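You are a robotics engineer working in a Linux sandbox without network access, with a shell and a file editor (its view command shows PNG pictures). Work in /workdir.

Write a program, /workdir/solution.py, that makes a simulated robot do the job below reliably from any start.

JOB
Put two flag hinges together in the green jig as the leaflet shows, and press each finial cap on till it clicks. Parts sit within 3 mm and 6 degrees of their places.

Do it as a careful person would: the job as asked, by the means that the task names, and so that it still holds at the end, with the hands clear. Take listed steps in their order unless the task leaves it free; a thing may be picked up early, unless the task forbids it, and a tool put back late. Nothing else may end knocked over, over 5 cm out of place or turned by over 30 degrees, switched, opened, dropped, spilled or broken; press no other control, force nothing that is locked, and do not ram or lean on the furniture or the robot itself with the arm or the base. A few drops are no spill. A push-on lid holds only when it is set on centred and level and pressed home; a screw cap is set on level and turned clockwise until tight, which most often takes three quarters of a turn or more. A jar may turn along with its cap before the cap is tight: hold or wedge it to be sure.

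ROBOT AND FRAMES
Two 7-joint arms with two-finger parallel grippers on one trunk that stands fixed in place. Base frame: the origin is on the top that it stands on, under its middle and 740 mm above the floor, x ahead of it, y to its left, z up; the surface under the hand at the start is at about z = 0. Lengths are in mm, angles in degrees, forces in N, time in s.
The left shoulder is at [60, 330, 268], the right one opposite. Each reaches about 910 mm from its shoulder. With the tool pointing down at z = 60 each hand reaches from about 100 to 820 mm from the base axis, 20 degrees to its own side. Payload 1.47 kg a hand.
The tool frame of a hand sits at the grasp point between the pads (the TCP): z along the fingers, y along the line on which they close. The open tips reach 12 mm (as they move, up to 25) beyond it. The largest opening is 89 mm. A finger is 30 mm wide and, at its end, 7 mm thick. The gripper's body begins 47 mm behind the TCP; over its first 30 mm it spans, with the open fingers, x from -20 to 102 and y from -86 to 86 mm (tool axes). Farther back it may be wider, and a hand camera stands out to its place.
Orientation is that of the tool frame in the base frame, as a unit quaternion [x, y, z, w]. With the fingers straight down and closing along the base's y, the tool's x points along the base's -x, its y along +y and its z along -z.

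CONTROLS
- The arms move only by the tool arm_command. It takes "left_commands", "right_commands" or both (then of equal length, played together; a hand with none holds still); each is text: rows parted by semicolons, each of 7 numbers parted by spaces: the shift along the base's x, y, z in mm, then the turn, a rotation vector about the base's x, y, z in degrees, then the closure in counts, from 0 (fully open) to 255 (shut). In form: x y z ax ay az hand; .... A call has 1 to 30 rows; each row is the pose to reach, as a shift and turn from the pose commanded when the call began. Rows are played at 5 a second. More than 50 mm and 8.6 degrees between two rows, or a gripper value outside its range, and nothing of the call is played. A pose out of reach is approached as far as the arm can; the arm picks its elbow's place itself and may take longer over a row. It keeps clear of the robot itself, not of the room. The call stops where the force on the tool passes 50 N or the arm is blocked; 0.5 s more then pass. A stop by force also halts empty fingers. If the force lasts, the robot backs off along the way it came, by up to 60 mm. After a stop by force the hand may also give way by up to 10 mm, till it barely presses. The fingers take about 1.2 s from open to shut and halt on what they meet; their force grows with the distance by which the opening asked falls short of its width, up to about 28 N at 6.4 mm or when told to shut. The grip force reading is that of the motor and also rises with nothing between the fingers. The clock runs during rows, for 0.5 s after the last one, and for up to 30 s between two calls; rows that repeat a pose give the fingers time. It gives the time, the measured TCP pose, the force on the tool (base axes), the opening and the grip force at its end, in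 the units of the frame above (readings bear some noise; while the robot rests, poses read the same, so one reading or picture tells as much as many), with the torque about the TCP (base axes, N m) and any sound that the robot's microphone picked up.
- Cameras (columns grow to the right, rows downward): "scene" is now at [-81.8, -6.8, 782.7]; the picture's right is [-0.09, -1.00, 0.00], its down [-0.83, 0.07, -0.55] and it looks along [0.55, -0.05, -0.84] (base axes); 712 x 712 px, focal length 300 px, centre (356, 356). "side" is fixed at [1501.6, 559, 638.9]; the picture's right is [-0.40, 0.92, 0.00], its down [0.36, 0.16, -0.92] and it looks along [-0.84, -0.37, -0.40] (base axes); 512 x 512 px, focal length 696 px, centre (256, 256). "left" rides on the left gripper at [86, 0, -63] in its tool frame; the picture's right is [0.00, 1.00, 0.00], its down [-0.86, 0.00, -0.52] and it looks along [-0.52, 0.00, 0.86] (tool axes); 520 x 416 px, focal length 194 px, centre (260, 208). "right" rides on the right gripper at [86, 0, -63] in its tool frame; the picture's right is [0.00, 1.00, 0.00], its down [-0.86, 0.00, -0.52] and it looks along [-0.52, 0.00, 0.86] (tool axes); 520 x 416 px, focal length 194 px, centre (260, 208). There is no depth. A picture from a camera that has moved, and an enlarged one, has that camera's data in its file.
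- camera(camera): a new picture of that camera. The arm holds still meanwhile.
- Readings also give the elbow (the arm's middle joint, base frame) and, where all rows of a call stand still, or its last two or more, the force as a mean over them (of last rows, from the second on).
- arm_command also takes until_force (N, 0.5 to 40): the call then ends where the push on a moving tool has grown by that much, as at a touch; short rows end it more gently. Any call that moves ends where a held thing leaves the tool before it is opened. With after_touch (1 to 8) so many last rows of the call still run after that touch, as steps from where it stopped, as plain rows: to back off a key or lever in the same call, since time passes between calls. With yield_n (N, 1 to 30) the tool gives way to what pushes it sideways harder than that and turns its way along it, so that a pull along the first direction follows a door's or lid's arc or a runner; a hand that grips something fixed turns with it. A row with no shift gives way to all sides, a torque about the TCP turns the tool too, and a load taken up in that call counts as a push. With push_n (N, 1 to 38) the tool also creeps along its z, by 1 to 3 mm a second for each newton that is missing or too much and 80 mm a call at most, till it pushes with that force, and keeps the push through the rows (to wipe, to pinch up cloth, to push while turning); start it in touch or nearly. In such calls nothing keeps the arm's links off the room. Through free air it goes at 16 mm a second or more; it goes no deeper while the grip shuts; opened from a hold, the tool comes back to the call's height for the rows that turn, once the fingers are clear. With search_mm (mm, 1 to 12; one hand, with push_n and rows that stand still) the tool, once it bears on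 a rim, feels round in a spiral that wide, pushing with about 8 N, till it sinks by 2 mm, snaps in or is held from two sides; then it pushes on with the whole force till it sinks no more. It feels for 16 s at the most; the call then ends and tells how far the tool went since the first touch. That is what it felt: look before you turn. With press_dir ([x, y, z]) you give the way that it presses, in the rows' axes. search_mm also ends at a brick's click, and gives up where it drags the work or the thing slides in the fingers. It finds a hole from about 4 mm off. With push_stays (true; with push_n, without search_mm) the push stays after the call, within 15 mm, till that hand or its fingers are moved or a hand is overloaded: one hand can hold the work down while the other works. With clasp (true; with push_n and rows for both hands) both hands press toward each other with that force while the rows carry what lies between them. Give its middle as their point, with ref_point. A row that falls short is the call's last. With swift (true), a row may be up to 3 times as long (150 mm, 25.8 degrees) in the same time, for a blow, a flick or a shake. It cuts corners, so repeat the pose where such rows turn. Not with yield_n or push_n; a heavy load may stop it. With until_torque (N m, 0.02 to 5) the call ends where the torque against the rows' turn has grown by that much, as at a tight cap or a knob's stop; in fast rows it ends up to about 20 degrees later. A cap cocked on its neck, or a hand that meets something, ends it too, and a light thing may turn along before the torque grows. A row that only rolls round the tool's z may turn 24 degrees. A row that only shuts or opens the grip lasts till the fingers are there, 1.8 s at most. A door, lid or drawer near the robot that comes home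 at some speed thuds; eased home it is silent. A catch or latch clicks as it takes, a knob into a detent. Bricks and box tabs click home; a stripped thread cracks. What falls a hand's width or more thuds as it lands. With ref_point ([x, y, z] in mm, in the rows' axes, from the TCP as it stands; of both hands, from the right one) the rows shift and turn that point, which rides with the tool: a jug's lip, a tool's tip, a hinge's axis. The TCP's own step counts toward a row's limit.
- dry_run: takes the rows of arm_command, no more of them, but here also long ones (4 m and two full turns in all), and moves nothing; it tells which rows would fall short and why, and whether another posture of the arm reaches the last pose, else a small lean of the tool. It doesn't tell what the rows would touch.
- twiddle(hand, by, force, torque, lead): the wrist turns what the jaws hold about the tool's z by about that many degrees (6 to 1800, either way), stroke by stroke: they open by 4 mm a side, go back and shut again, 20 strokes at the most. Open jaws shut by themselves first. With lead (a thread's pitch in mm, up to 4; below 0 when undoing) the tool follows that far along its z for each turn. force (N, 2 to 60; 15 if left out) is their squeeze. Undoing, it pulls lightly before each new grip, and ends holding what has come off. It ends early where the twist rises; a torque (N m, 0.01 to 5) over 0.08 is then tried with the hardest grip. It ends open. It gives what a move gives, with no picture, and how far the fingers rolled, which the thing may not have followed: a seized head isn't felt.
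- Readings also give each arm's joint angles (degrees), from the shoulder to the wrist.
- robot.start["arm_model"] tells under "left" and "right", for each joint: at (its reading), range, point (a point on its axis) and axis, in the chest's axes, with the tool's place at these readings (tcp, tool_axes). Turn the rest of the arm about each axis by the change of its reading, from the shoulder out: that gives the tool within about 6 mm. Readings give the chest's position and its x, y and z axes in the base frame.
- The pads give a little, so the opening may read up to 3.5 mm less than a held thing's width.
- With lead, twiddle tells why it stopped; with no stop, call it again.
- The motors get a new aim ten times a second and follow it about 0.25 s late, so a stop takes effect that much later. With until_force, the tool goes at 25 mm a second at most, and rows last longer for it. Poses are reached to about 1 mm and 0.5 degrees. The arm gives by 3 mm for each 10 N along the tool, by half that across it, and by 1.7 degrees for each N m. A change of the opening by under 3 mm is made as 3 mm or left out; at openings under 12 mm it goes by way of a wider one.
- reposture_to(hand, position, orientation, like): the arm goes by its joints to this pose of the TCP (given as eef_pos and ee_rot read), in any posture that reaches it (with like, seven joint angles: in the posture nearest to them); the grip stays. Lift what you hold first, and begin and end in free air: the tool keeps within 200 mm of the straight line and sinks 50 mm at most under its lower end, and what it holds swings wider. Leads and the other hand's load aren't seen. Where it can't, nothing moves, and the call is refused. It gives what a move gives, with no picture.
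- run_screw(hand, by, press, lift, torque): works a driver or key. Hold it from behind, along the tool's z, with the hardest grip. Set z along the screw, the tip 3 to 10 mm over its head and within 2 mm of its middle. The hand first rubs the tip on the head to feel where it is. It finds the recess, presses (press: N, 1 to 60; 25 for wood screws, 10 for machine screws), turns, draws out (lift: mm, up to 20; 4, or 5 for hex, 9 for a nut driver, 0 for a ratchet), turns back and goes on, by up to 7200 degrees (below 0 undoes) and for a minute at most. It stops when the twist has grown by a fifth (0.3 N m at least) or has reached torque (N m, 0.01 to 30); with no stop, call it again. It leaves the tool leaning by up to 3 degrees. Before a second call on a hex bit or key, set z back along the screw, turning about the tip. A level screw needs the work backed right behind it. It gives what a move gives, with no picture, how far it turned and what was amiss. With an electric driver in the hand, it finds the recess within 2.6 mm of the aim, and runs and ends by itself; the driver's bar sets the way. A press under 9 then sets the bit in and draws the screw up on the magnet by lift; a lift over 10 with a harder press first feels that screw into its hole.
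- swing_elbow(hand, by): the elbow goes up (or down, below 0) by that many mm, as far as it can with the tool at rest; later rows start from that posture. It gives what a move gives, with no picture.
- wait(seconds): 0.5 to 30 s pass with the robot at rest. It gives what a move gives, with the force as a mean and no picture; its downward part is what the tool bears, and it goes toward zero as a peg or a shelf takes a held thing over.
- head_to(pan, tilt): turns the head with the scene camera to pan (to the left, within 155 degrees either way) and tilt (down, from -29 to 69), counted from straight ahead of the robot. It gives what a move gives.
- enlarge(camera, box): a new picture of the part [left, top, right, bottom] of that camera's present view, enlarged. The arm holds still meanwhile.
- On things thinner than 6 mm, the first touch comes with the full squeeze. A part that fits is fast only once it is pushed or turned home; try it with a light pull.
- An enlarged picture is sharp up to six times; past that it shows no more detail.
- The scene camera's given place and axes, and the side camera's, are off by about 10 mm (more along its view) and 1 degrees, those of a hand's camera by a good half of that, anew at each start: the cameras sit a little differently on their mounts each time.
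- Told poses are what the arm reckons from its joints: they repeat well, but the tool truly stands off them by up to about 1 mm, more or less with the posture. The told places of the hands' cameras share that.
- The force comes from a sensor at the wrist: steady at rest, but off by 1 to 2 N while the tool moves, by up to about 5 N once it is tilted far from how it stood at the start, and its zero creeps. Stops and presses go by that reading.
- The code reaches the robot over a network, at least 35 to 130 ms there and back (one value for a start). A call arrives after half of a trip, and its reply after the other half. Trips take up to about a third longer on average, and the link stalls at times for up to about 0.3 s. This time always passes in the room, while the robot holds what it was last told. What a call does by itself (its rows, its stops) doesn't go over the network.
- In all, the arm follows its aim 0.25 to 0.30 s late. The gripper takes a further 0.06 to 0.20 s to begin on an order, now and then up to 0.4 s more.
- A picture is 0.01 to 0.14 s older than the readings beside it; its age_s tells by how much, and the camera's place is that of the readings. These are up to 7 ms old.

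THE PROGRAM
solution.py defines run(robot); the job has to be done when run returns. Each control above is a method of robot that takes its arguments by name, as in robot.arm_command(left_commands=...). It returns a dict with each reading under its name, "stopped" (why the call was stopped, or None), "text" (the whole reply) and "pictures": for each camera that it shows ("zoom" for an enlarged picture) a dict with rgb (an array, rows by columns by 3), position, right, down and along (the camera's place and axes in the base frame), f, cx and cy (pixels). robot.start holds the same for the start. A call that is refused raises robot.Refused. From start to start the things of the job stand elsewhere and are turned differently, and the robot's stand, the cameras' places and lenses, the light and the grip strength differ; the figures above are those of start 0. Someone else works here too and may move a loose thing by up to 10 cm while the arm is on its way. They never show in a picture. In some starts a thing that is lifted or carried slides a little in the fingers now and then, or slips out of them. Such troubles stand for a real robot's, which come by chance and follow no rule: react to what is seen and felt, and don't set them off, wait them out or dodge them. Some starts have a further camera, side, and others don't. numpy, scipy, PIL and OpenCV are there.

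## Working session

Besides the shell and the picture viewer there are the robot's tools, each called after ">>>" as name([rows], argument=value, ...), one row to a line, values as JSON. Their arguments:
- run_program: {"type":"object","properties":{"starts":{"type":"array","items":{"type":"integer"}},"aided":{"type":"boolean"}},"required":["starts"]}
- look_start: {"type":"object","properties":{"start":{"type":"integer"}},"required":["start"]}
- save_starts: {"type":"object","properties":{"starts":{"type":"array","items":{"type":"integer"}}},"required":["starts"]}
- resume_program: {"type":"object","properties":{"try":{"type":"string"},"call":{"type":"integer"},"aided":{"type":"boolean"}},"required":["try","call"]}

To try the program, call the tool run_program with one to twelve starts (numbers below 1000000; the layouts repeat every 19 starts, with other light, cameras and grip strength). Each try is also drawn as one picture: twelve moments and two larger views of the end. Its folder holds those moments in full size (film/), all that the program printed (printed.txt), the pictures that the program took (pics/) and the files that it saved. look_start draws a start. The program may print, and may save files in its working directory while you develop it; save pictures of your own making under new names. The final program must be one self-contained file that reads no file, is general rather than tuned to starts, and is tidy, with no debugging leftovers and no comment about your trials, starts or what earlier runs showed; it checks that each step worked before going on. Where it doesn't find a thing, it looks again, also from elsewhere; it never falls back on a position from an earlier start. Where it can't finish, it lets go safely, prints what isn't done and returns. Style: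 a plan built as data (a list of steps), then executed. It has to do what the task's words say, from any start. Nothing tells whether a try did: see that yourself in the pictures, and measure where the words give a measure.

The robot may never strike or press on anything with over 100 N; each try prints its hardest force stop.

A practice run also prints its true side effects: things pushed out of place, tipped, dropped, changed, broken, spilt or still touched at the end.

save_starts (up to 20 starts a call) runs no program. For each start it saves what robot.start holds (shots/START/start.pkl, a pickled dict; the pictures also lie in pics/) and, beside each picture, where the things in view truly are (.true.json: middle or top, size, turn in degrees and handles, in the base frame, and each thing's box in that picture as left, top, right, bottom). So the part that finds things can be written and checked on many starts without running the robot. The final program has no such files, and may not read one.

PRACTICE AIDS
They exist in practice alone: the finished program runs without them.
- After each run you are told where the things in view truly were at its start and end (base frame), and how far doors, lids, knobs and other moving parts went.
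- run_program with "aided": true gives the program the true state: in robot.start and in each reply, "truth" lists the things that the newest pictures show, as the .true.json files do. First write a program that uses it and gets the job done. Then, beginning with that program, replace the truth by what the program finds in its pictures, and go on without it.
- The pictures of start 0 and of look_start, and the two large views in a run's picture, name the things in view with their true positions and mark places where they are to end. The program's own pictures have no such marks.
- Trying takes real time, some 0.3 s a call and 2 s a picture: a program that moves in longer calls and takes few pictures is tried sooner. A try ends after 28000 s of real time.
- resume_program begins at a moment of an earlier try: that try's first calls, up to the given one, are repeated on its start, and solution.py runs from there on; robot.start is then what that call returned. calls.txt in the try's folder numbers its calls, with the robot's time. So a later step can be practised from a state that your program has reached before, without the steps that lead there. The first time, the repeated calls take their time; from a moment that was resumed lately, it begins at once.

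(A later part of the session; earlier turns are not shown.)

```bash
cd /workdir && cat src/p8_planning.py src/p9_handling.py src/pz_job.py dev/rec.py dev/build.sh dev/t_survey.py
```

```text
# ---------------------------------------------------------------- choosing grips and routes

MOST_TILT = 62.0        # of the tool from straight down
STAND_OFF = 100.0       # how far back along the tool a hand begins and ends its work on a part
ENTRY = 12.0            # how far over its goal a part begins to go straight down
SIGHTING = 45.0         # how far back from there the hand looks at the goal
SPINS = np.array([turn(Z, angle) for angle in range(0, 360, 15)])


@dataclass(eq=False)
class Pinch:
    """Two opposite sides of a part that the pads can bear on, in a frame whose y axis joins them."""
    at: np.ndarray
    width: float
    sides: tuple            # for each pad, the points (x, z) that it should cover
    least: float            # the share of them that gives a hold
    cost: float = 0.0
    walls: tuple = ()       # planes (normal, height) in the part's frame that the fingers must stay over
    skim: float = 1.0       # how far the fingers stay over what the part lies on


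@dataclass(eq=False)
class Grip:
    at: np.ndarray          # the tool in the part's frame
    pinch: Pinch
    opening: float
    cost: float


@dataclass
class Stance:
    at: np.ndarray
    joints: np.ndarray
    cost: float


@dataclass
class Goal:
    """Where a part is to go: any of some poses, which differ by a turn about the vertical."""
    poses: np.ndarray
    floor: float            # the fingers stay over this height
    depth: float = 0.0      # how far the part slides down a pin or into a socket


@dataclass
class Transfer:
    arm: Arm
    part: Thing
    grip: Grip
    pick: Stance
    put: Stance
    goal: Goal
    cost: float

    @property
    def end(self):
        return self.put.at @ inverse(self.grip.at)


def across(width, z0, z1, least, cost=0.0):
    return Pinch(np.eye(4), width, (grid((0,), np.linspace(z0, z1, 12)),) * 2, least, cost)


def end_to_end(slope):
    """From a leaf's barrel to the end of its flag, at the slope at which it may lie."""
    drop, length = 56 * np.sin(np.radians(slope)), np.arange(-12, 12.1)
    sides = grid((0,), length), grid(drop + np.array([-1, 0, 1]), length)
    return Pinch(turn(Z, slope - 90) @ shift(y=23.4), 64.8, sides, 0.03, 4.0, skim=0.2)


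def by_flag(middle, cost):
    return Pinch(np.eye(4), 3, (grid(middle + np.arange(-10, 11, 4), np.arange(5, 20, 3)),) * 2, 0.3, cost, ((X, 12),))


PINCHES = {PIN: [across(10, 32, 53, 0.2)],
           LEAF: [by_flag(32, 0), by_flag(54, 3), across(18, 12, 19, 0.6, 4), *map(end_to_end, (-7.7, 0, 7.7)),
                  Pinch(turn(X, 90), 40, (grid((-7, 7, 14), (-2, 2)),) * 2, 0.6, 2)],
           RING: [across(22, -3.5, 3.5, 0.4)],
           WASHER: [across(22, -2, 2, 0.25)],
           CAP: [across(18, -13.5, -0.5, 0.35)]}


def grips_of(pinch, ends):
    """The grips by a pinch that keep the fingers over the floor (normal, height) at both ends of a transfer."""
    offsets = grid(np.arange(-16, 16.1, 0.5), np.arange(-18, 6.1, 0.25))
    reach, centre = finger_reach(pinch.width), np.concatenate(pinch.sides).mean(0)
    tips = np.concatenate([carry(at, solid.corners) for at in finger_frames(pinch.width) for solid in FINGER.solids])
    for side, lean in itertools.product((0, 180), np.arange(0, 360, 7.5)):
        axes = turn(Z, side) @ turn(Y, lean)
        tool = pinch.at @ shift(centre[0], 0, centre[1]) @ axes
        tilts = np.array([angle_between(-tool[:3, 2], normal) for normal, _ in ends])
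        if tilts.max() > MOST_TILT or max(abs(tool[:3, 1] @ normal) for normal, _ in ends) > 0.45:
            continue
        covered = []
        for points in pinch.sides:
            x, z = (((points - centre) @ axes[:3:2, :3:2]) + offsets[:, None]).transpose(2, 0, 1)
            covered.append(np.clip(np.minimum(15 - np.abs(x), -1.42 - z) / 1.5, 0, 1).mean(1))
        hold = np.minimum(*covered)
        shifts = np.column_stack([-offsets[:, 0], 0 * hold, -offsets[:, 1] - reach])
        room = [(carry(tool, tips) @ normal).min() + shifts @ (normal @ tool[:3, :3]) - height
                for normal, height in (*ends, *pinch.walls)]
        chosen = set()
        for rise in (0, 2.5, 5, 9, 12, 16):
            allowed = (room[0] >= pinch.skim + rise) & (np.min(room[1:], 0) >= 0) & (hold >= pinch.least)
            if allowed.any():
                chosen.add(np.argmax(np.where(allowed, hold - 1e-3 * np.hypot(*(offsets + [0, 6]).T), -1)))
        for best, (spare, cost) in itertools.product(chosen, ((11, 0), (5, 3))):
            cost += pinch.cost + ((tilts / 22) ** 2).sum() + 3 * pinch.least / hold[best]
            yield Grip(tool @ pose(shifts[best]), pinch, max(pinch.width + spare, 12), cost)


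def backed(at, by):
    return at @ shift(z=-by)


def lifted(at, by):
    return shift(z=by) @ at


def way_out(at):
    """From where a part is gripped to where the hand is free to swing."""
    return [lifted(at, 20), backed(lifted(at, 20), STAND_OFF - 20)]


def way_in(at, depth):
    """The poses from which a hand looks at the goal, and from which it goes straight down."""
    entry = lifted(at, depth + ENTRY)
    return [backed(entry, SIGHTING), entry]


@lru_cache(maxsize=64)
def closing_cloud(width, opening):
    return Cloud(hand_points(width)[0], *hand_points(opening))


class Planner:
    """Works out which arm takes a part, how, and by way of which stops."""

    def __init__(self, mover):
        self.mover, self.rig, self.bench = mover, mover.rig, mover.bench

    def stance(self, arm, part, grip, poses, carrying):
        """The best of these tool poses at which to grip or let go; carrying gives the way of the full hand from it."""
        cloud = closing_cloud(grip.pinch.width, grip.opening)
        with self.bench.supposing(without=[part]):
            poses = poses[self.mover.hand_room(arm, cloud, poses, 1) > -0.6]
            near, wide = (self.mover.hand_room(arm, cloud, lifted(poses, by), by + 1) for by in (3, 10))
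            costs = 2 * np.maximum(3.2 - near, 0) + 0.15 * (11 - wide)
            load = Cloud((carry(inverse(grip.at), part.shape.skin(8)), 0.0))
            for at, joints, cost in itertools.islice(self.mover.postures(arm, poses[near > 0.8], costs[near > 0.8]), 5):
                stops = [at, *carrying(at)]
                full = [between(a, b, 12) for a, b in zip(stops, stops[1:])]
                sweep = [*full[0], *full[1], *between(at, backed(at, STAND_OFF), 12)]
                if (self.mover.hand_room(arm, cloud, sweep, 1).min() > 0.5
                        and self.mover.hand_room(arm, load, full[1], 3).min() > 2
                        and self.mover.follow(arm, sweep, joints) is not None):
                    return Stance(at, joints, cost)
        return None

    def picks(self, part, goal):
        """The grips that suit both a part's attitude and the goal's, the best first, each with its stances."""
        up, goal_up = part.at[2, :3], goal.poses[0, 2, :3]
        ends = (up, (part.shape.skin(4) @ up).min()), (goal_up, goal.floor - goal.poses[0, 2, 3])
        spins = SPINS if part.kind.round and abs(up[2]) > 0.99 else SPINS[:1]
        grips = [grip for pinch in PINCHES[part.kind] for grip in grips_of(pinch, ends)
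                 if len(spins) == 1 or grip.at[1, 1] > 0]

        @lru_cache(maxsize=None)
        def pick(grip, arm):
            return self.stance(arm, part, grip, part.at @ spins @ grip.at, way_out)

        return sorted(grips, key=lambda grip: grip.cost), pick

    def arms_for(self, *points):
        return [arm for arm in self.rig.arms
                if all(np.linalg.norm(point - arm.chain.shoulder) < 930 for point in points)]

    def transfer(self, part, goal, picks):
        """The best way to take a part to a goal in one grip, or None."""
        best, (grips, pick_of) = None, picks
        for grip, arm in itertools.product(grips, self.arms_for(part.middle, goal.poses[0, :3, 3])):
            if best and grip.cost > min(best.cost - 2, best.grip.cost + 4):
                break
            pick = pick_of(grip, arm)
            put = pick and self.stance(arm, part, grip, goal.poses @ grip.at, lambda at: way_in(at, goal.depth)[::-1])
            if put:
                hidden = goal.depth > 0 and inverse(grip.at)[0, 3] < -18
                cost = grip.cost + pick.cost + put.cost + 6 * hidden + (arm not in self.mover.working)
                if not best or cost < best.cost:
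                    best = Transfer(arm, part, grip, pick, put, goal, cost)
        return best

    def free_spots(self, part):
        """Places on the table with room to put a part down and take it again, the best first."""
        spots = carry(self.bench.jig.at, grid(np.arange(-420, 421, 30), np.arange(-270, 271, 30), (0,)))
        others = [thing for thing in (*self.bench.things, *TRUNK) if thing is not part]
        room = np.min([thing.clearance(spots + z * Z) for thing in others for z in (8, 90)], 0)
        reach = np.abs([np.linalg.norm((spots - arm.chain.shoulder)[:, :2], axis=1) - 450 for arm in self.rig.arms])
        way = sum(np.linalg.norm(spots - thing.middle, axis=1) for thing in (part, self.bench.jig))
        costs = np.maximum(130 - room, 0) / 15 + reach.min(0) / 100 + np.minimum(reach.max(0), 300) / 150 + way / 300
        spots = spots[np.argsort(costs)][room[np.argsort(costs)] > 55]
        for _ in range(6):
            if len(spots):
                yield spots[0]
                spots = spots[np.linalg.norm(spots - spots[0], axis=1) > 110]

    def stops(self, part, rests):
        """Transfers that set a part down on free spots in these attitudes."""
        for rest in rests:
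            upright = abs(rest[2, 2]) > 0.99
            picks = self.picks(part, Goal(rest[None], 0.2))
            for spot, spins in itertools.product(self.free_spots(part), [SPINS] if upright else
                                                 [SPINS[i::12] for i in (0, 6, 3, 9)]):
                transfer = self.transfer(part, Goal(pose(spot) @ spins @ rest, 0.2), picks)
                if transfer:
                    yield transfer

    @staticmethod
    def either_way_up(kind, at):
        return [at, at @ turn(X, 180)][:1 + kind.reversible]

    def stable_rests(self, kind):
        rests = kind.rests[1:] if kind in (PIN, CAP) else kind.rests if kind is LEAF else kind.rests[:1]
        return [at for rest in rests for at in self.either_way_up(kind, rest)]

    def route(self, part, goal, hops):
        """The first transfer of a route of so many that takes a part to its goal, or None."""
        if hops == 1:
            goals = [Goal(poses, goal.floor, goal.depth) for poses in self.either_way_up(part.kind, goal.poses)]
            transfers = filter(None, [self.transfer(part, one, self.picks(part, one)) for one in goals])
            return min(transfers, key=lambda transfer: transfer.cost, default=None)
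        for first in itertools.islice(self.stops(part, self.stable_rests(part.kind)), 8):
            moved = part.placed(squared_up(part.placed(first.end), 1))
            with self.bench.supposing(without=[part], also=[moved]):
                if self.route(moved, goal, hops - 1):
                    return first
        return None


# ---------------------------------------------------------------- handling parts

TOUCH = 5.0             # N: the push at which a feeling move ends


class Hands:
    """Picks parts up and puts them down."""

    def __init__(self, lookout):
        self.lookout, self.mover, self.bench = lookout, lookout.mover, lookout.bench

    def reach(self, arm, target, stance):
        """Swings to a pose near a stance, in a posture like its own."""
        joints = self.mover.follow(arm, [target], stance.joints)
        if joints is None:
            raise Trouble("the pose is out of reach")
        self.mover.travel(arm, target, joints[0])

    def sight(self, arm, part):
        """Measures a part afresh from where the hand is; tells whether it is still there."""
        view = arm.view(part.middle, part.shape.radius + 12)
        seen = part.placed(part.at)
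        freedom = ON_TOP if abs(part.at[2, 2]) > 0.999 else ACROSS
        fit_closely(view, seen, freedom, self.bench.things)
        score = agreement([view.shrunk(view.scale(part.middle) / 2.5)], seen, self.bench.things)
        log("sight", six(inverse(part.at) @ seen.at), "%.2f" % score)
        if score < 0.45 or distance(seen.at, part.at) > 6:
            return False
        part.at = seen.at
        return True

    @staticmethod
    def holds(arm, grip):
        return grip.pinch.width - 4.5 < arm.gap < grip.pinch.width + 2.5

    def pick(self, transfer):
        arm, part, grip = transfer.arm, transfer.part, transfer.grip
        tool = inverse(part.at) @ transfer.pick.at
        arm.set_gap(grip.opening)
        self.reach(arm, backed(part.at @ tool, STAND_OFF), transfer.pick)
        for back in (40, 5):
            if not self.sight(arm, part):
                arm.line(backed(transfer.pick.at, STAND_OFF))
                raise Trouble(f"the {part.kind.name} is not where it was")
            stopped = arm.line(backed(part.at @ tool, back), 20 if back > 5 else 5, **({} if back > 5 else {"until_force": TOUCH}))
        if stopped:
            arm.line(backed(arm.at, STAND_OFF - 10))
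            raise Trouble(f"the fingers met something on their way to the {part.kind.name}")
        arm.line(part.at @ tool, 1.5, until_force=TOUCH)
        log("at grip", six(inverse(part.at @ tool) @ arm.at))
        arm.set_gap(0)
        arm.load = part.placed(inverse(arm.at) @ part.at @ tool @ inverse(grip.at))
        self.bench.things.remove(part)
        first, second = way_out(arm.at)
        arm.play(between(arm.at, first, 6) + between(first, second, 20))
        self.measure_load(arm, grip)

    def measure_load(self, arm, grip):
        """Sees how the part sits in the fingers."""
        load = arm.load
        parts = [obstacle(gripper_shape(round(arm.gap))), *(obstacle(FINGER, at) for at in finger_frames(grip.pinch.width))]
        view = arm.in_hand(arm.view(carry(arm.at, load.middle), load.shape.radius + 10), parts)
        seen = load.placed(load.at)
        fit_closely(view, seen, IN_FINGERS, ())
        score = agreement([view.shrunk(view.scale(load.middle) / 2.5)], seen)
        log("load", seen.middle - load.middle, rotation_vector(load.at, seen.at), "%.2f" % score, "gap", arm.gap)
        if not self.holds(arm, grip) or score < 0.35:
            raise Trouble(f"the {load.kind.name} is not in the fingers")
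        load.at = seen.at

    @staticmethod
    def tool_for(arm, end, planned):
        """The tool's pose that puts its load there; a round part keeps the planned heading of the hand."""
        load = arm.load
        if not load.kind.round:
            return end @ inverse(load.at)
        held = frame(load.at[:3, 3], load.at[:3, 2], Y)
        return frame(end[:3, 3], end[:3, 2], planned[:3, 1]) @ inverse(held)

    @staticmethod
    def lower(arm, target, depth):
        """Feels down to a pose, slowly where the part enters and where it lands; tells how far over it that ended."""
        heights = [arm.at[2, 3] - target[2, 3], depth + 2.5, max(depth - 4, 2.5), 2.5, -2.5]
        poses = [at for top, end, step in zip(heights, heights[1:], (5, 1.2, 5, 1.0)) if top > end
                 for at in between(lifted(target, top), lifted(target, end), step)]
        arm.play(poses, until_force=TOUCH)
        return arm.at[2, 3] - target[2, 3]

    def let_go(self, arm, grip):
        arm.set_gap(grip.opening)
        arm.load = None
        near = backed(arm.at, 24)
        arm.play(between(arm.at, near, 8) + between(near, backed(arm.at, STAND_OFF), 20))

    def put(self, transfer, aim=None):
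        """Takes the load to its goal and lets go of it there; aim tells by sight how far off the goal is."""
        arm, grip, depth = transfer.arm, transfer.grip, transfer.goal.depth
        self.reach(arm, way_in(transfer.put.at, depth)[0], transfer.put)
        self.measure_load(arm, grip)
        end = pose(aim(arm)) @ transfer.end if aim else transfer.end
        target = self.tool_for(arm, end, transfer.put.at)
        arm.line(lifted(target, depth + ENTRY), 15)
        short = self.lower(arm, target, depth)
        log("lowered", short, arm.reading("contact_force"), six(inverse(target) @ arm.at))
        if short > 6:
            raise Trouble(f"the {arm.load.kind.name} does not go down")
        transfer.part.at = end
        self.let_go(arm, grip)
        self.bench.things.append(transfer.part)


# ---------------------------------------------------------------- the job

PIN_TIP = SOCKET_FLOOR + PIN.height


@dataclass(frozen=True)
class Seat:
    """A part's place in one of the two hinges."""
    name: str
    kind: Kind
    bottom: float           # the height of its underside
    floor: float            # the fingers stay over this height
    flag: float             # degrees from pointing outward
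    end: int                # 0 or 1: at which end of the jig

    def at(self, jig):
        return jig.at @ turn(Z, 180 * self.end) @ shift(SOCKET_X, 0, self.bottom + self.kind.height / 2) @ turn(Z, self.flag)

    def goal(self, jig):
        poses = self.at(jig) @ (SPINS if self.kind.round else SPINS[:1])
        return Goal(poses, self.floor, (JIG_TOP if self.kind is PIN else PIN_TIP) - self.bottom)


LAYERS = [("pin", PIN, SOCKET_FLOOR, 40, 0), ("lower leaf", LEAF, 18, 36, 0), ("thrust ring", RING, 58, 50, 0),
          ("upper leaf", LEAF, 66, 84, 180), ("washer", WASHER, 106, 100, 0), ("cap", CAP, 110, 102, 0)]
SEATS = [Seat(*layer, end) for layer in LAYERS for end in (0, 1)]


class Fitter:
    """Does the steps of the plan."""

    def __init__(self, robot):
        self.rig, self.bench = Rig(robot), Bench()
        self.mover = Mover(self.rig, self.bench)
        self.lookout, self.planner = Lookout(self.mover), Planner(self.mover)
        self.hands = Hands(self.lookout)

    def aim(self, arm, seat):
        """How far off its known place the socket or the tip of the pin is seen."""
        if seat.kind is PIN:
            mark, point = self.bench.jig, seat.at(self.bench.jig)[:3, 3] * [1, 1, 0] + JIG_TOP * Z
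        else:
            mark = self.bench.mounted[SEATS[seat.end]]
            point = carry(mark.at, (PIN.height / 2 - 6) * Z)
        view = arm.view(point, 24)
        view.robot_parts.append(arm.load.placed(arm.at @ arm.load.at))
        seen = mark.placed(mark.at)
        with self.bench.supposing(without=[mark]):
            fit_closely(view, seen, ACROSS_ONLY, self.bench.things)
            score = agreement([view], seen, self.bench.things)
        log("aim", seen.middle - mark.middle, "%.2f" % score)
        return (carry(seen.at @ inverse(mark.at), point) - seat.at(self.bench.jig)[:3, 3]) * [1, 1, 0]

    def next_transfer(self, seat):
        goal = seat.goal(self.bench.jig)
        for hops in (1, 2, 3):
            routes = list(filter(None, [self.planner.route(part, goal, hops) for part in self.bench.loose(seat.kind)]))
            if routes:
                return min(routes, key=lambda transfer: transfer.cost)
        raise Trouble(f"there is no way to take a {seat.kind.name} to its place")

    def mount(self, seat):
        while seat not in self.bench.mounted:
            transfer = self.next_transfer(seat)
            log_transfer(transfer)
            self.hands.pick(transfer)
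            if transfer.goal.depth:
                self.hands.put(transfer, lambda arm: self.aim(arm, seat))
                self.bench.mounted[seat] = transfer.part
            else:
                self.hands.put(transfer)
                transfer.part.at = squared_up(transfer.part, 1)


# ---- development recorder
import pickle, time, contextlib, traceback
np.set_printoptions(precision=2, suppress=True, linewidth=170)
def six(T): return np.r_[T[:3,3],Rotation.from_matrix(T[:3,:3]).as_rotvec(degrees=True)]
class Recorder:
    def __init__(s, robot):
        s._r=robot; s.start=robot.start; s.Refused=robot.Refused; s.n=0; s.f=open('rec.pkl','wb'); s.c=open('cmds.txt','w')
        pickle.dump(robot.start,s.f); s.truth=None; s.seen={}
    def __getattr__(s, name):
        def call(**kw):
            try: r=getattr(s._r,name)(**kw)
            except s.Refused as e:
                pickle.dump((name,kw,str(e)),s.f); print('REFUSED',name,str(e)[:200]); raise
            s.n+=1
            if r.get('truth'): s.truth=r['truth']; s.seen.update({(t['name'],*np.round(np.array(t['centre'])/4)):t for t in s.truth})
            slim={**r,'pictures':{k:{**p,'rgb':cv2.imencode('.png',p['rgb'],[cv2.IMWRITE_PNG_COMPRESSION,1])[1]} for k,p in r.get('pictures',{}).items()}}
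            pickle.dump((name,kw,slim),s.f); s.f.flush()
            h=kw.get('hand') or ('left' if 'left_commands' in kw else 'right' if 'right_commands' in kw else None)
            if h:
                rows=kw.get(h+'_commands','').split(';')
                extra=[l for l in r['text'].split('\n') if not l.startswith(('left','right','time_s','chest','head pan'))]
                print(s.n,r['time_s'],name[:4],h[0],len(rows),rows[-1],{k:v for k,v in kw.items() if k in('until_force','push_n','search_mm','yield_n')} or '','->',r[h+'_eef_pos'],'F',r[h+'_contact_force'],'gap',r[h+'_finger_gap'],r[h+'_gripper_force'],'dq %.0f'%np.abs(np.subtract(kw['like'],r[h+'_joint angles'])).max() if 'like' in kw else '',r['stopped'] or '',extra or '',file=s.c)
            else: print(s.n,name,kw,file=s.c)
            s.c.flush()
            return r
        return call
def recorded(main):
    def run(robot):
        t=time.time()
        with contextlib.redirect_stdout(open('out.txt','w',buffering=1)):
            try: main(Recorder(robot))
            except Exception: print(traceback.format_exc())
            print('wall %.0f cpu %.0f'%(time.time()-t,time.process_time()))
    return run
KN={'headed hinge pin':PIN,'flag leaf':LEAF,'red thrust ring':RING,'brass washer':WASHER,'black finial cap':CAP,'wooden pin board':PIN_BOARD,'wooden leaf board':LEAF_BOARD,'flag hinge pair leaflet':LEAFLET}
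def desc(t): return '%s %s tilt %.0f s%.1f'%(t.kind.name,t.middle.round(1),angle_between(t.at[:3,2],Z),t.score)
def compare(robot,bench):
    for t in bench.things:
        c=[x for x in robot.seen.values() if KN.get(x['name']) is t.kind]
        if c: x=min(c,key=lambda x:np.linalg.norm(x['centre']-t.middle)); print(desc(t),'| off',(t.middle-x['centre']).round(1),'tilt',x.get('tilt'))
        else: print(desc(t))
ROBOT=None
def log(*a): print('  ',ROBOT.n if ROBOT else '',*a)
def log_transfer(t):
    log('transfer',t.arm.side,desc(t.part),'w',t.grip.pinch.width,t.grip.opening,'hold',inverse(t.grip.at)[:3,3],'tilts %.0f %.0f'%tuple(np.sign(s.at[2,0]+1e-6)*angle_between(s.at[:3,2],-Z) for s in(t.pick,t.put)),'cost %.1f'%t.cost,'to',t.end[:3,3].round(),'cpu %.0f'%time.process_time())
ALLK={k.name:k for k in PARTS+FIXTURES}
def save_state(F):
    b=F.bench; n=F.rig.robot.n
    pickle.dump(dict(things=[(t.kind.name,t.at,t.score) for t in b.things],mounted={SEATS.index(k):b.things.index(t) for k,t in b.mounted.items()},
        errors=[a.mount.error for a in F.rig.arms],closure=[a.closure for a in F.rig.arms],working=[a.side for a in F.mover.working],n=n,extra=getattr(F,'pressed',None),
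        parked={a.side:[(t.at,[(s.at,s.half,s.round) for s in t.shape.solids]) for t in v] for a,v in F.mover.parked.items()},
        readings={k:v for k,v in F.rig.readings.items() if k not in('pictures','truth')}),open(f'state_{n}.pkl','wb'))
def load_state(F,path):
    d=pickle.load(open(path,'rb')); b=F.bench
    b.things=[Thing(ALLK[k],a,sc) for k,a,sc in d['things']]; b.mounted={SEATS[k]:b.things[i] for k,i in d['mounted'].items()}
    for a,e,c in zip(F.rig.arms,d['errors'],d['closure']):
        a.mount.error=e; a.closure=c; F.mover.parked[a]=[]
        for at,so in d['parked'][a.side]:
            sh=Shape(1); sh.solids=[Solid(*x) for x in so]; F.mover.parked[a].append(obstacle(sh,at))
    F.rig.readings.update(d['readings']); F.mover.working=[a for a in F.rig.arms if a.side in d['working']]; F.rig.robot.n=d['n']
def fitter(robot,resume=None):
    global ROBOT
    ROBOT=robot
    if resume: robot.start=pickle.load(open(f'/workdir/runs/{resume[0]}/rec.pkl','rb')); robot.f.seek(0); robot.f.truncate(); pickle.dump({**robot.start,'first':resume[1]},robot.f)
    F=Fitter(robot)
    if resume: load_state(F,f'/workdir/runs/{resume[0]}/state_{resume[1]}.pkl')
    return F
#!/bin/sh
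# build.sh            -> final file;  build.sh dev/t_x.py -> with recorder and that main
cd /workdir
if [ -z "$1" ]; then cat src/p*.py > solution.py; else cat src/p*.py dev/rec.py "$@" > solution.py; fi
python3 -m py_compile solution.py && rm -rf __pycache__ && wc -l solution.py
def main(robot):
    rig=Rig(robot); b=Bench(); mv=Mover(rig,b); lk=Lookout(mv)
    lk.get_bearings(); print('bearings',robot.n,rig.readings['time_s'],time.process_time())
    lk.search(PARTS,b.jig.middle); print('search',robot.n,rig.readings['time_s'],time.process_time(),[k.name for k in b.missing(PARTS+FIXTURES)])
    compare(robot,b); save_state('state.pkl',mv)
run=recorded(main)
```

```bash
cd /workdir && cat src/p3_fitting.py src/p7_looking.py
```

```text
# ---------------------------------------------------------------- fitting shapes to pictures

class Mount:
    """How a camera truly sits, in the frame in which it is said to sit. Fits turn it about the pivot."""

    def __init__(self, pivot=(0, 0, 0)):
        self.error = np.eye(4)
        self.pivot = pivot


class View:
    """One picture with its camera, and the parts of the robot that stood in it."""

    def __init__(self, picture, mount, robot_parts=()):
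        self.picture = picture
        self.rgb = np.ascontiguousarray(picture["rgb"])
        self.size = np.array(self.rgb.shape[1::-1])
        self.f = picture["f"]
        self.centre = np.array([picture["cx"], picture["cy"]]) - 0.5
        self.told = frame(picture["position"], picture["along"], picture["right"])
        self.mount = mount
        self.robot_parts = list(robot_parts)
        self.tints = {}

    @property
    def at(self):
        return self.told @ self.mount.error

    @property
    def eye(self):
        return self.at[:3, 3]

    @cached_property
    def tones(self):
        """The picture smoothed, on a scale on which dark edges count as much as light ones."""
        return cv2.GaussianBlur(np.sqrt(self.rgb.astype(np.float32) + 6) * 20, (0, 0), 0.8)

    @cached_property
    def grain(self):
        """The usual step in tone between neighbouring pixels where there is no edge."""
        steps = np.sqrt((np.diff(self.tones[::4], axis=1) ** 2).mean(-1))
        return max(float(np.percentile(steps, 40)), 0.25)

    def shrunk(self, times):
        """The same view at a coarser scale."""
        if times < 1.3:
            return self
        rgb = cv2.resize(self.rgb, None, fx=1 / times, fy=1 / times, interpolation=cv2.INTER_AREA)
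        lens = {key: self.picture[key] / times for key in ("f", "cx", "cy")}
        return View({**self.picture, **lens, "rgb": rgb}, self.mount, self.robot_parts)

    def project(self, points):
        p = carry(inverse(self.at), points)
        return p[..., :2] / np.maximum(p[..., 2:], 1.0) * self.f + self.centre

    def scale(self, point):
        """Pixels for each millimetre at a point."""
        return self.f / max(carry(inverse(self.at), point)[2], 1.0)

    def rays(self, pixels):
        xy = (np.asarray(pixels, float) - self.centre) / self.f
        return np.concatenate([xy, np.ones_like(xy[..., :1])], -1) @ self.at[:3, :3].T

    def on_level(self, pixels, z):
        rays = self.rays(pixels)
        return self.eye + rays * (z - self.eye[2]) / np.minimum(rays[..., 2:], -1e-3)

    def silhouette(self, things):
        """The pixels that these things cover."""
        covered = np.zeros(self.size[::-1], np.uint8)
        for thing in things:
            for solid in thing.shape.solids:
                corners = carry(thing.at, solid.corners)
                corners = corners[(corners - self.eye) @ self.at[:3, 2] > 12]
                if len(corners) > 2:
                    cv2.fillPoly(covered, [cv2.convexHull(self.project(corners).round().astype(np.int32))], 1)
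        return covered

    @cached_property
    def free(self):
        """The pixels that lie neither on the robot nor on the picture's border."""
        return np.pad(self.silhouette(self.robot_parts)[3:-3, 3:-3] == 0, 3)

    def tinted(self, tint):
        """How much of a tint each free pixel has."""
        if tint not in self.tints:
            shades = cv2.GaussianBlur(np.log(self.rgb + 8.0) @ tint, (0, 0), 0.9)
            self.tints[tint] = np.where(self.free, shades, np.nan).astype(np.float32)
        return self.tints[tint]

    def read(self, image, pixels):
        columns, rows = np.moveaxis(np.clip(pixels.round(), 0, self.size - 1).astype(int), -1, 0)
        return image[rows, columns]

    def sample(self, image, points):
        return self.read(image, self.project(points))

    def sees(self, points, others=()):
        seen = self.sample(self.free, points)
        for other in others:
            seen[seen] = ~other.hides(points[seen], self.eye)
        return seen

    def screens(self, thing, others):
        """Those of the others that may hide some of a thing."""
        sight = thing.middle - self.eye
        return [other for other in others if other is not thing and np.linalg.norm(
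            np.cross(unit(sight), other.middle - self.eye)) < other.shape.radius + thing.shape.radius]

    def outline(self, thing, others=()):
        """A thing's edges in view: points, pixels, normals in the picture, and weights."""
        points, tangents, seen = thing.shape.edges(carry(inverse(thing.at), self.eye))
        points, tangents = carry(thing.at, points[seen]), tangents[seen] @ thing.at[:3, :3].T
        seen = self.sees(points, others)
        points, tangents = points[seen], tangents[seen]
        pixels = self.project(points)
        normals = unit(self.project(points + 0.1 * tangents) - pixels)[:, ::-1] * [1, -1]
        weights = np.linalg.norm(np.cross(tangents, unit(points - self.eye)), axis=1)
        return points, pixels, normals, weights

    def steps_across(self, pixels, normals, reach):
        """Edges met along each normal: how far off they lie and how clear they are (0 to 1)."""
        offsets = np.arange(-reach - 2, reach + 3)
        along = np.array([-3, -1.5, 0, 1.5, 3])[:, None, None, None] * (normals[:, None, ::-1] * [1, -1])
        grid = (pixels[:, None] + offsets[:, None] * normals[:, None] + along).astype(np.float32)
        lines = np.stack([cv2.remap(self.tones, g, None, cv2.INTER_LINEAR, borderMode=cv2.BORDER_REPLICATE)
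                          for g in grid])
        tones = lines.mean(0)
        slope = np.sqrt(((tones[:, 2:] - tones[:, :-2]) ** 2).mean(-1)) / 2
        askew = np.sqrt(((lines[3] - lines[1]) ** 2).mean(-1))[:, 2:-2] / 3
        before, peak, after = slope[:, :-2], slope[:, 1:-1], slope[:, 2:]
        fine = (after - before) / (2 * np.maximum(2 * peak - before - after, 1e-6))
        clear = np.clip((peak / self.grain - 1.0) / 2.0, 0, 1) * np.clip(2.0 - 2.5 * askew / (peak + 1e-6), 0, 1)
        return offsets[2:-2] + np.clip(fine, -0.5, 0.5), clear * ((peak > before) & (peak >= after))

    def misfit(self, pixels, normals, blur):
        """How far off the edge that belongs to each point lies, and the trust in that."""
        offsets, clear = self.steps_across(pixels, normals, int(2.5 * blur + 1))
        likely = clear * np.exp(-0.5 * (offsets / blur) ** 2)
        total = likely.sum(1)
        return (likely * offsets).sum(1) / (total + 1e-9), total / (total + 0.25)

    def support(self, thing, others=(), ignored=None):
        """The length of a thing's edges that the picture bears out, and the length in view."""
        _, pixels, normals, weights = self.outline(thing, self.screens(thing, others))
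        if not len(pixels):
            return 0.0, 0.0
        if ignored is not None:
            weights = weights * (self.read(ignored, pixels) == 0)
        slack = max(1.0, 0.25 * self.scale(thing.middle))
        offsets, clear = self.steps_across(pixels, normals, int(2 * slack + 1))
        met = (clear * np.exp(-0.5 * (offsets / slack) ** 4)).max(1)
        return float(met @ weights) * thing.shape.spacing, float(weights.sum()) * thing.shape.spacing


def agreement(views, thing, others=()):
    """The share of a thing's edges that the views bear out; low where little of it is in view."""
    met, shown = np.sum([view.support(thing, others) for view in views], 0)
    return met / max(shown, 0.8 * thing.shape.radius * len(views) ** 0.5)


FREE = (20, 20, 20, 20, 20, 20)
ACROSS = (0.12, 0.12, 0.12, 1, 1, 3)        # so stiff that a single close view moves a thing only across its sight
ACROSS_ONLY = (0.12, 0.12, 0.12, 1e-4, 1e-4, 1e-4)
IN_FINGERS = (3, 0.3, 3, 0.5, 5, 0.5)
NESTED = (1, 1, 1e-4, 1, 1, 1e-4)
RESTING = (20, 20, 3, 6, 6, 20)
SIDEWAYS = (1e-4, 0.1, 1e-4, 1e-4, 1e-4, 1e-4)
SWIVEL = (1e-4, 1e-4, 1e-4, 0.3, 0.3, 0.3)
ON_TOP = (20, 20, 1e-4, 1e-4, 1e-4, 10)
ON_TOP_NEARLY = (20, 20, 1.0, 0.1, 0.1, 10)


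def nudge(twist, about):
    """The small motion (mm, radians) about a point, as a pose."""
    return pose(about + twist[:3], cv2.Rodrigues(twist[3:])[0]) @ pose(-about)


def fit(views, freedoms, others=(), mounts=None, blurs=(4, 3, 2, 1.5, 1, 0.8, 0.8), pairing=itertools.product):
    """Moves things, and cameras on their mounts, till their edges lie on those in the views.

    freedoms and mounts tell for each how far it may go along and about three axes (mm, degrees).
    """
    unknowns = {**freedoms, **(mounts or {})}
    slots = {unknown: slice(6 * i, 6 * i + 6) for i, unknown in enumerate(unknowns)}
    stiffness = np.concatenate([[*f[:3], *np.radians(f[3:])] for f in unknowns.values()]) ** -2.0
    gone = np.zeros(len(stiffness))
    sights = [(view, thing, view.screens(thing, others)) for view, thing in pairing(views, freedoms)]
    for blur in blurs:
        system, pull = np.diag(stiffness), -stiffness * gone
        for view, thing, screens in sights:
            points, pixels, normals, weights = view.outline(thing, screens)
            if not len(points):
                continue
            misfit, trust = view.misfit(pixels, normals, blur)
            p = carry(inverse(view.at), points)
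            slope = np.column_stack([normals, -(normals * p[:, :2]).sum(1) / p[:, 2]]) * view.f / p[:, 2:]
            outer = slope @ view.at[:3, :3].T
            rows = np.zeros((len(points), len(gone)))
            rows[:, slots[thing]] = np.hstack([outer, np.cross(points - thing.middle, outer)])
            if view.mount in slots:
                inner, levers = outer @ view.told[:3, :3], carry(inverse(view.told), points) - view.mount.pivot
                rows[:, slots[view.mount]] = -np.hstack([inner, np.cross(levers, inner)])
            weighed = rows.T * trust * weights / blur ** 2
            system += weighed @ rows
            pull += weighed @ misfit
        step = np.linalg.solve(system, pull)
        gone += step
        for thing in freedoms:
            thing.at = nudge(step[slots[thing]], thing.middle) @ thing.at
        for mount in mounts or ():
            mount.error = nudge(step[slots[mount]], mount.pivot) @ mount.error


def fit_closely(view, thing, freedom, others):
    """Fits a thing to a close view, from a few millimetres off."""
    loose = [max(f, 0.6) if f > 0.01 else f for f in freedom]
    fit([view.shrunk(view.scale(thing.middle) / 1.6)], {thing: loose}, others, blurs=(4, 3, 2, 1.2))
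    fit([view], {thing: freedom}, others, blurs=(3, 2, 1.5, 1, 1))


def fit_mount(views, fingers):
    """Finds how a hand's camera sits from views of its fingers; tells how well they then agree."""
    mount, ticks = views[0].mount, np.arange(-13.0, 13.1)
    shifts, scores = grid(ticks, ticks, 1.5 * ticks), 0
    for view, thing in zip(views, fingers):
        points, _, normals, _ = (column[::3] for column in view.outline(thing))
        pixels = view.project(points - (shifts @ view.at[:3, :3].T)[:, None])
        shades = cv2.GaussianBlur(np.log(view.rgb.mean(-1) + 8), (0, 0), 2.5)
        sides = [view.read(shades, pixels + side * normals) for side in (-4, 4)]
        scores += np.clip(np.abs(sides[0] - sides[1]), 0, 0.8).sum(1)
    mount.error = mount.error @ pose(shifts[np.argmax(scores)])
    fit(views, dict.fromkeys(fingers, SIDEWAYS), mounts={mount: (3, 3, 3, 0.1, 0.1, 0.1)}, pairing=zip)
    return np.mean([agreement([view], thing) for view, thing in zip(views, fingers)])


class EdgeMap:
    """Where edges of each of twelve directions lie in part of a view, at a coarser scale."""

    def __init__(self, view, middle, radius, known, density=1.1):
        self.view = view
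        self.zoom = min(1.0, density / view.scale(middle))
        self.density = self.zoom * view.scale(middle)
        half = int(radius * self.density) + 4
        self.corner = np.round(view.project(middle) * self.zoom) - half
        tones = view.tones if self.zoom > 0.8 else cv2.GaussianBlur(view.tones, (0, 0), 0.5 / self.zoom)
        warp = np.column_stack([np.eye(2) * self.zoom, -self.corner])
        patch = cv2.warpAffine(tones, warp, (2 * half + 1,) * 2, borderMode=cv2.BORDER_REPLICATE)
        inside = cv2.warpAffine(1 - 0.7 * known, warp, (2 * half + 1,) * 2)
        dx, dy = cv2.Scharr(patch, -1, 1, 0, scale=1 / 32), cv2.Scharr(patch, -1, 0, 1, scale=1 / 32)
        xx, xy, yy = (dx * dx).mean(-1), (dx * dy).mean(-1), (dy * dy).mean(-1)
        slope, direction = np.sqrt(xx + yy), 0.5 * np.arctan2(2 * xy, xx - yy)
        ridge = slope - 0.6 * cv2.GaussianBlur(slope, (0, 0), 1.5)
        clear = np.clip(ridge / max(view.grain * self.zoom ** 0.5, 0.6) - 0.4, 0, 1) * inside
        self.maps = np.stack([self.spread(clear * np.cos(direction - k * np.pi / 12) ** 16) for k in range(12)])

    @staticmethod
    def spread(response):
        response = response.astype(np.float32)
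        return cv2.GaussianBlur(cv2.dilate(response, np.ones((2, 2))), (0, 0), 0.6)

    def slide(self, thing, reach, others=()):
        """Slides a thing level by up to reach mm to where its edges match best."""
        _, pixels, normals, weights = self.view.outline(thing, others)
        if weights.sum() * thing.shape.spacing < 0.8 * thing.shape.radius:
            return Thing(thing.kind, thing.at)
        span = int(reach * self.density + 0.5)
        windows = np.lib.stride_tricks.sliding_window_view(self.maps, (2 * span + 1,) * 2, (1, 2))
        some = slice(None, None, 1 + len(pixels) // 160)
        cell = np.round(pixels[some] * self.zoom - self.corner + 0.5).astype(int) - span
        cell = np.clip(cell, 0, windows.shape[1] - 1)
        direction = np.round(np.arctan2(normals[some, 1], normals[some, 0]) * 12 / np.pi).astype(int) % 12
        share = (weights[some] / weights[some].sum()).astype(np.float32)
        scores = np.einsum("i,ijk->jk", share, windows[direction, cell[:, 1], cell[:, 0]])
        _, score, _, best = cv2.minMaxLoc(scores)
        middle = thing.middle
        moved = self.view.on_level(self.view.project(middle) + (np.array(best) - span) / self.zoom, middle[2])
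        return Thing(thing.kind, pose(moved - middle) @ thing.at, score)


# ---------------------------------------------------------------- looking round

SURVEY_RANGE, TILE = 470.0, 180.0       # how far off the bench is searched, and the radius of one picture


class Lookout:
    """Takes the cameras round the bench and keeps what is known of it up to date."""

    def __init__(self, mover):
        self.mover, self.rig, self.bench = mover, mover.rig, mover.bench

    def calibrate(self, arm):
        """Learns from its fingers how a hand's camera sits."""
        for roll in (arm.joints[6], 0, 80, -80):
            self.mover.roll(arm, roll)
            views, fingers = [], []
            for gap in (22, WIDEST):
                arm.set_gap(gap)
                for at in finger_frames(arm.gap):
                    views.append(arm.in_hand(arm.view(carry(arm.at @ at, (0, 3, -20)), 36), []))
                    fingers.append(obstacle(FINGER, at))
            if fit_mount(views, fingers) > 0.7:
                return
            arm.mount.error = np.eye(4)
        raise Trouble(f"the {arm.side} camera does not make out its fingers")

    def all_round(self, arm):
        """Views to all sides from where a hand is."""
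        views = []
        for roll in np.copysign(125, arm.joints[6]) * np.array([1, 0, -1]):
            self.mover.roll(arm, roll)
            views.append(arm.view())
        return views

    def note_fixtures(self, views):
        """Adds the fixtures that are not known yet and show in these views; gives the new boards."""
        if self.bench.missing([JIG]):
            jig = self.bench.find_fixture(views, JIG, 250 * X, 650)
            if not jig:
                return []
            self.bench.things.append(jig)
        known = self.bench.all(*BOARDS)
        for kind in self.bench.missing([LEAFLET]) + [PIN_BOARD] * (len(BOARDS) - len(known)):
            self.bench.things += filter(None, [self.bench.find_fixture(views, kind, self.bench.jig.middle, 560)])
        return [board for board in self.bench.all(*BOARDS) if board not in known]

    def find_fixtures(self, views):
        """Finds the fixtures in these views, or else from elsewhere; gives the new boards."""
        boards = self.note_fixtures(views) if views else []
        for point in ((400, 0, 0), (350, 350, 0), (350, -350, 0), (650, 200, 0), (650, -200, 0)):
            if len(self.bench.all(*FIXTURES)) < len(FIXTURES):
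                with suppress(Trouble):
                    views = views[-5:] + [self.mover.face(np.array(point), 560).view()]
                    boards += self.note_fixtures(views)
        return boards

    def views_of(self, point, away, radius, count=2, arms=()):
        """Views of a place from different sides, by one hand."""
        views = []
        for _ in range(count):
            arms = [self.mover.face(point, away, [view.eye for view in views], arms)]
            views.append(arms[0].view(point, radius))
        return views

    def true_up(self, arm):
        """Learns from the jig just where a hand's camera points."""
        jig = self.bench.jig
        views = self.views_of(jig.middle, 420, 160, 3, [arm])
        trial, before = jig.placed(jig.at), arm.mount.error
        fit(views, {trial: ON_TOP_NEARLY}, self.bench.all(LEAFLET), {arm.mount: SWIVEL},
            blurs=(8, 6, 5, 4, 3, 3, 2, 2, 1.5, 1.5, 1, 1))
        if agreement(views, trial, self.bench.all(LEAFLET)) < 0.45:
            arm.mount.error = before
        else:
            jig.at = level_poses(np.array([[*trial.at[:2, 3], heading(trial.at[:, 0])]]))[0]

    def inspect(self, board):
        views = self.views_of(board.middle, 420, 160)
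        self.bench.identify(views, board)
        self.bench.update(views)

    def get_bearings(self):
        """Finds the fixtures before an arm swings, and sets up both cameras."""
        for arm in self.rig.arms:
            self.mover.rise(arm)
        for arm in self.rig.arms:
            self.calibrate(arm)
        boards = self.find_fixtures([view for arm in self.rig.arms for view in self.all_round(arm)])
        if self.bench.missing([JIG]):
            raise Trouble("the green jig is not to be seen")
        for arm in sorted(self.rig.arms, key=lambda arm: -np.linalg.norm(arm.chain.shoulder - self.bench.jig.middle)):
            with suppress(Trouble):
                self.true_up(arm)
        for board in boards:
            with suppress(Trouble):
                self.inspect(board)

    def overlooks(self, arm, point):
        """Whether a hand's camera has a good view of the bench round a point."""
        whole = arm.whole_view()
        around = point + grid((-110, 0, 110), (-110, 0, 110), (0,))
        return angle_between(whole.eye - point, Z) < 36 and whole.sees(around, self.bench.all(LEAFLET)).all()

    def comb(self, stations, kinds, away):
        """Looks at each station from two sides till no part of these kinds is missing."""
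        pending = [(station, []) for station in stations]
        while pending and self.bench.missing(kinds):
            first, earlier = pending[0]
            try:
                arm = self.mover.face(first, away, [view.eye for view in earlier])
            except Trouble:
                pending.pop(0)
                continue
            eye = arm.whole_view().eye
            for station, views in pending[:8]:
                fresh = all(angle_between(view.eye - station, eye - station) > 15 for view in views)
                if self.bench.missing(kinds) and (station is first or fresh and self.overlooks(arm, station)):
                    views.append(arm.view(station, TILE))
                    if len(views) == 2:
                        self.bench.update(views)
            pending = [entry for entry in pending if len(entry[1]) < 2]

    def search(self, kinds, middle):
        """Searches the bench outward from a point, twice if need be, for the missing parts of these kinds."""
        if len(self.bench.all(*BOARDS)) < len(BOARDS):
            for board in self.find_fixtures([]):
                self.inspect(board)
        for along, across, away in ((5, 3, SURVEY_RANGE), (6, 4, 0.8 * SURVEY_RANGE), (7, 3, SURVEY_RANGE)):
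            ticks = (205 * (np.arange(count) - (count - 1) / 2) for count in (along, across))
            stations = carry(self.bench.jig.at, grid(*ticks, (10,)))
            self.comb(sorted(stations, key=lambda station: np.linalg.norm(station - middle)), kinds, away)

    def examine(self, part):
        """Takes a close look at a part and at what is round it."""
        self.bench.update(self.views_of(part.middle, 260, 85), part)
```

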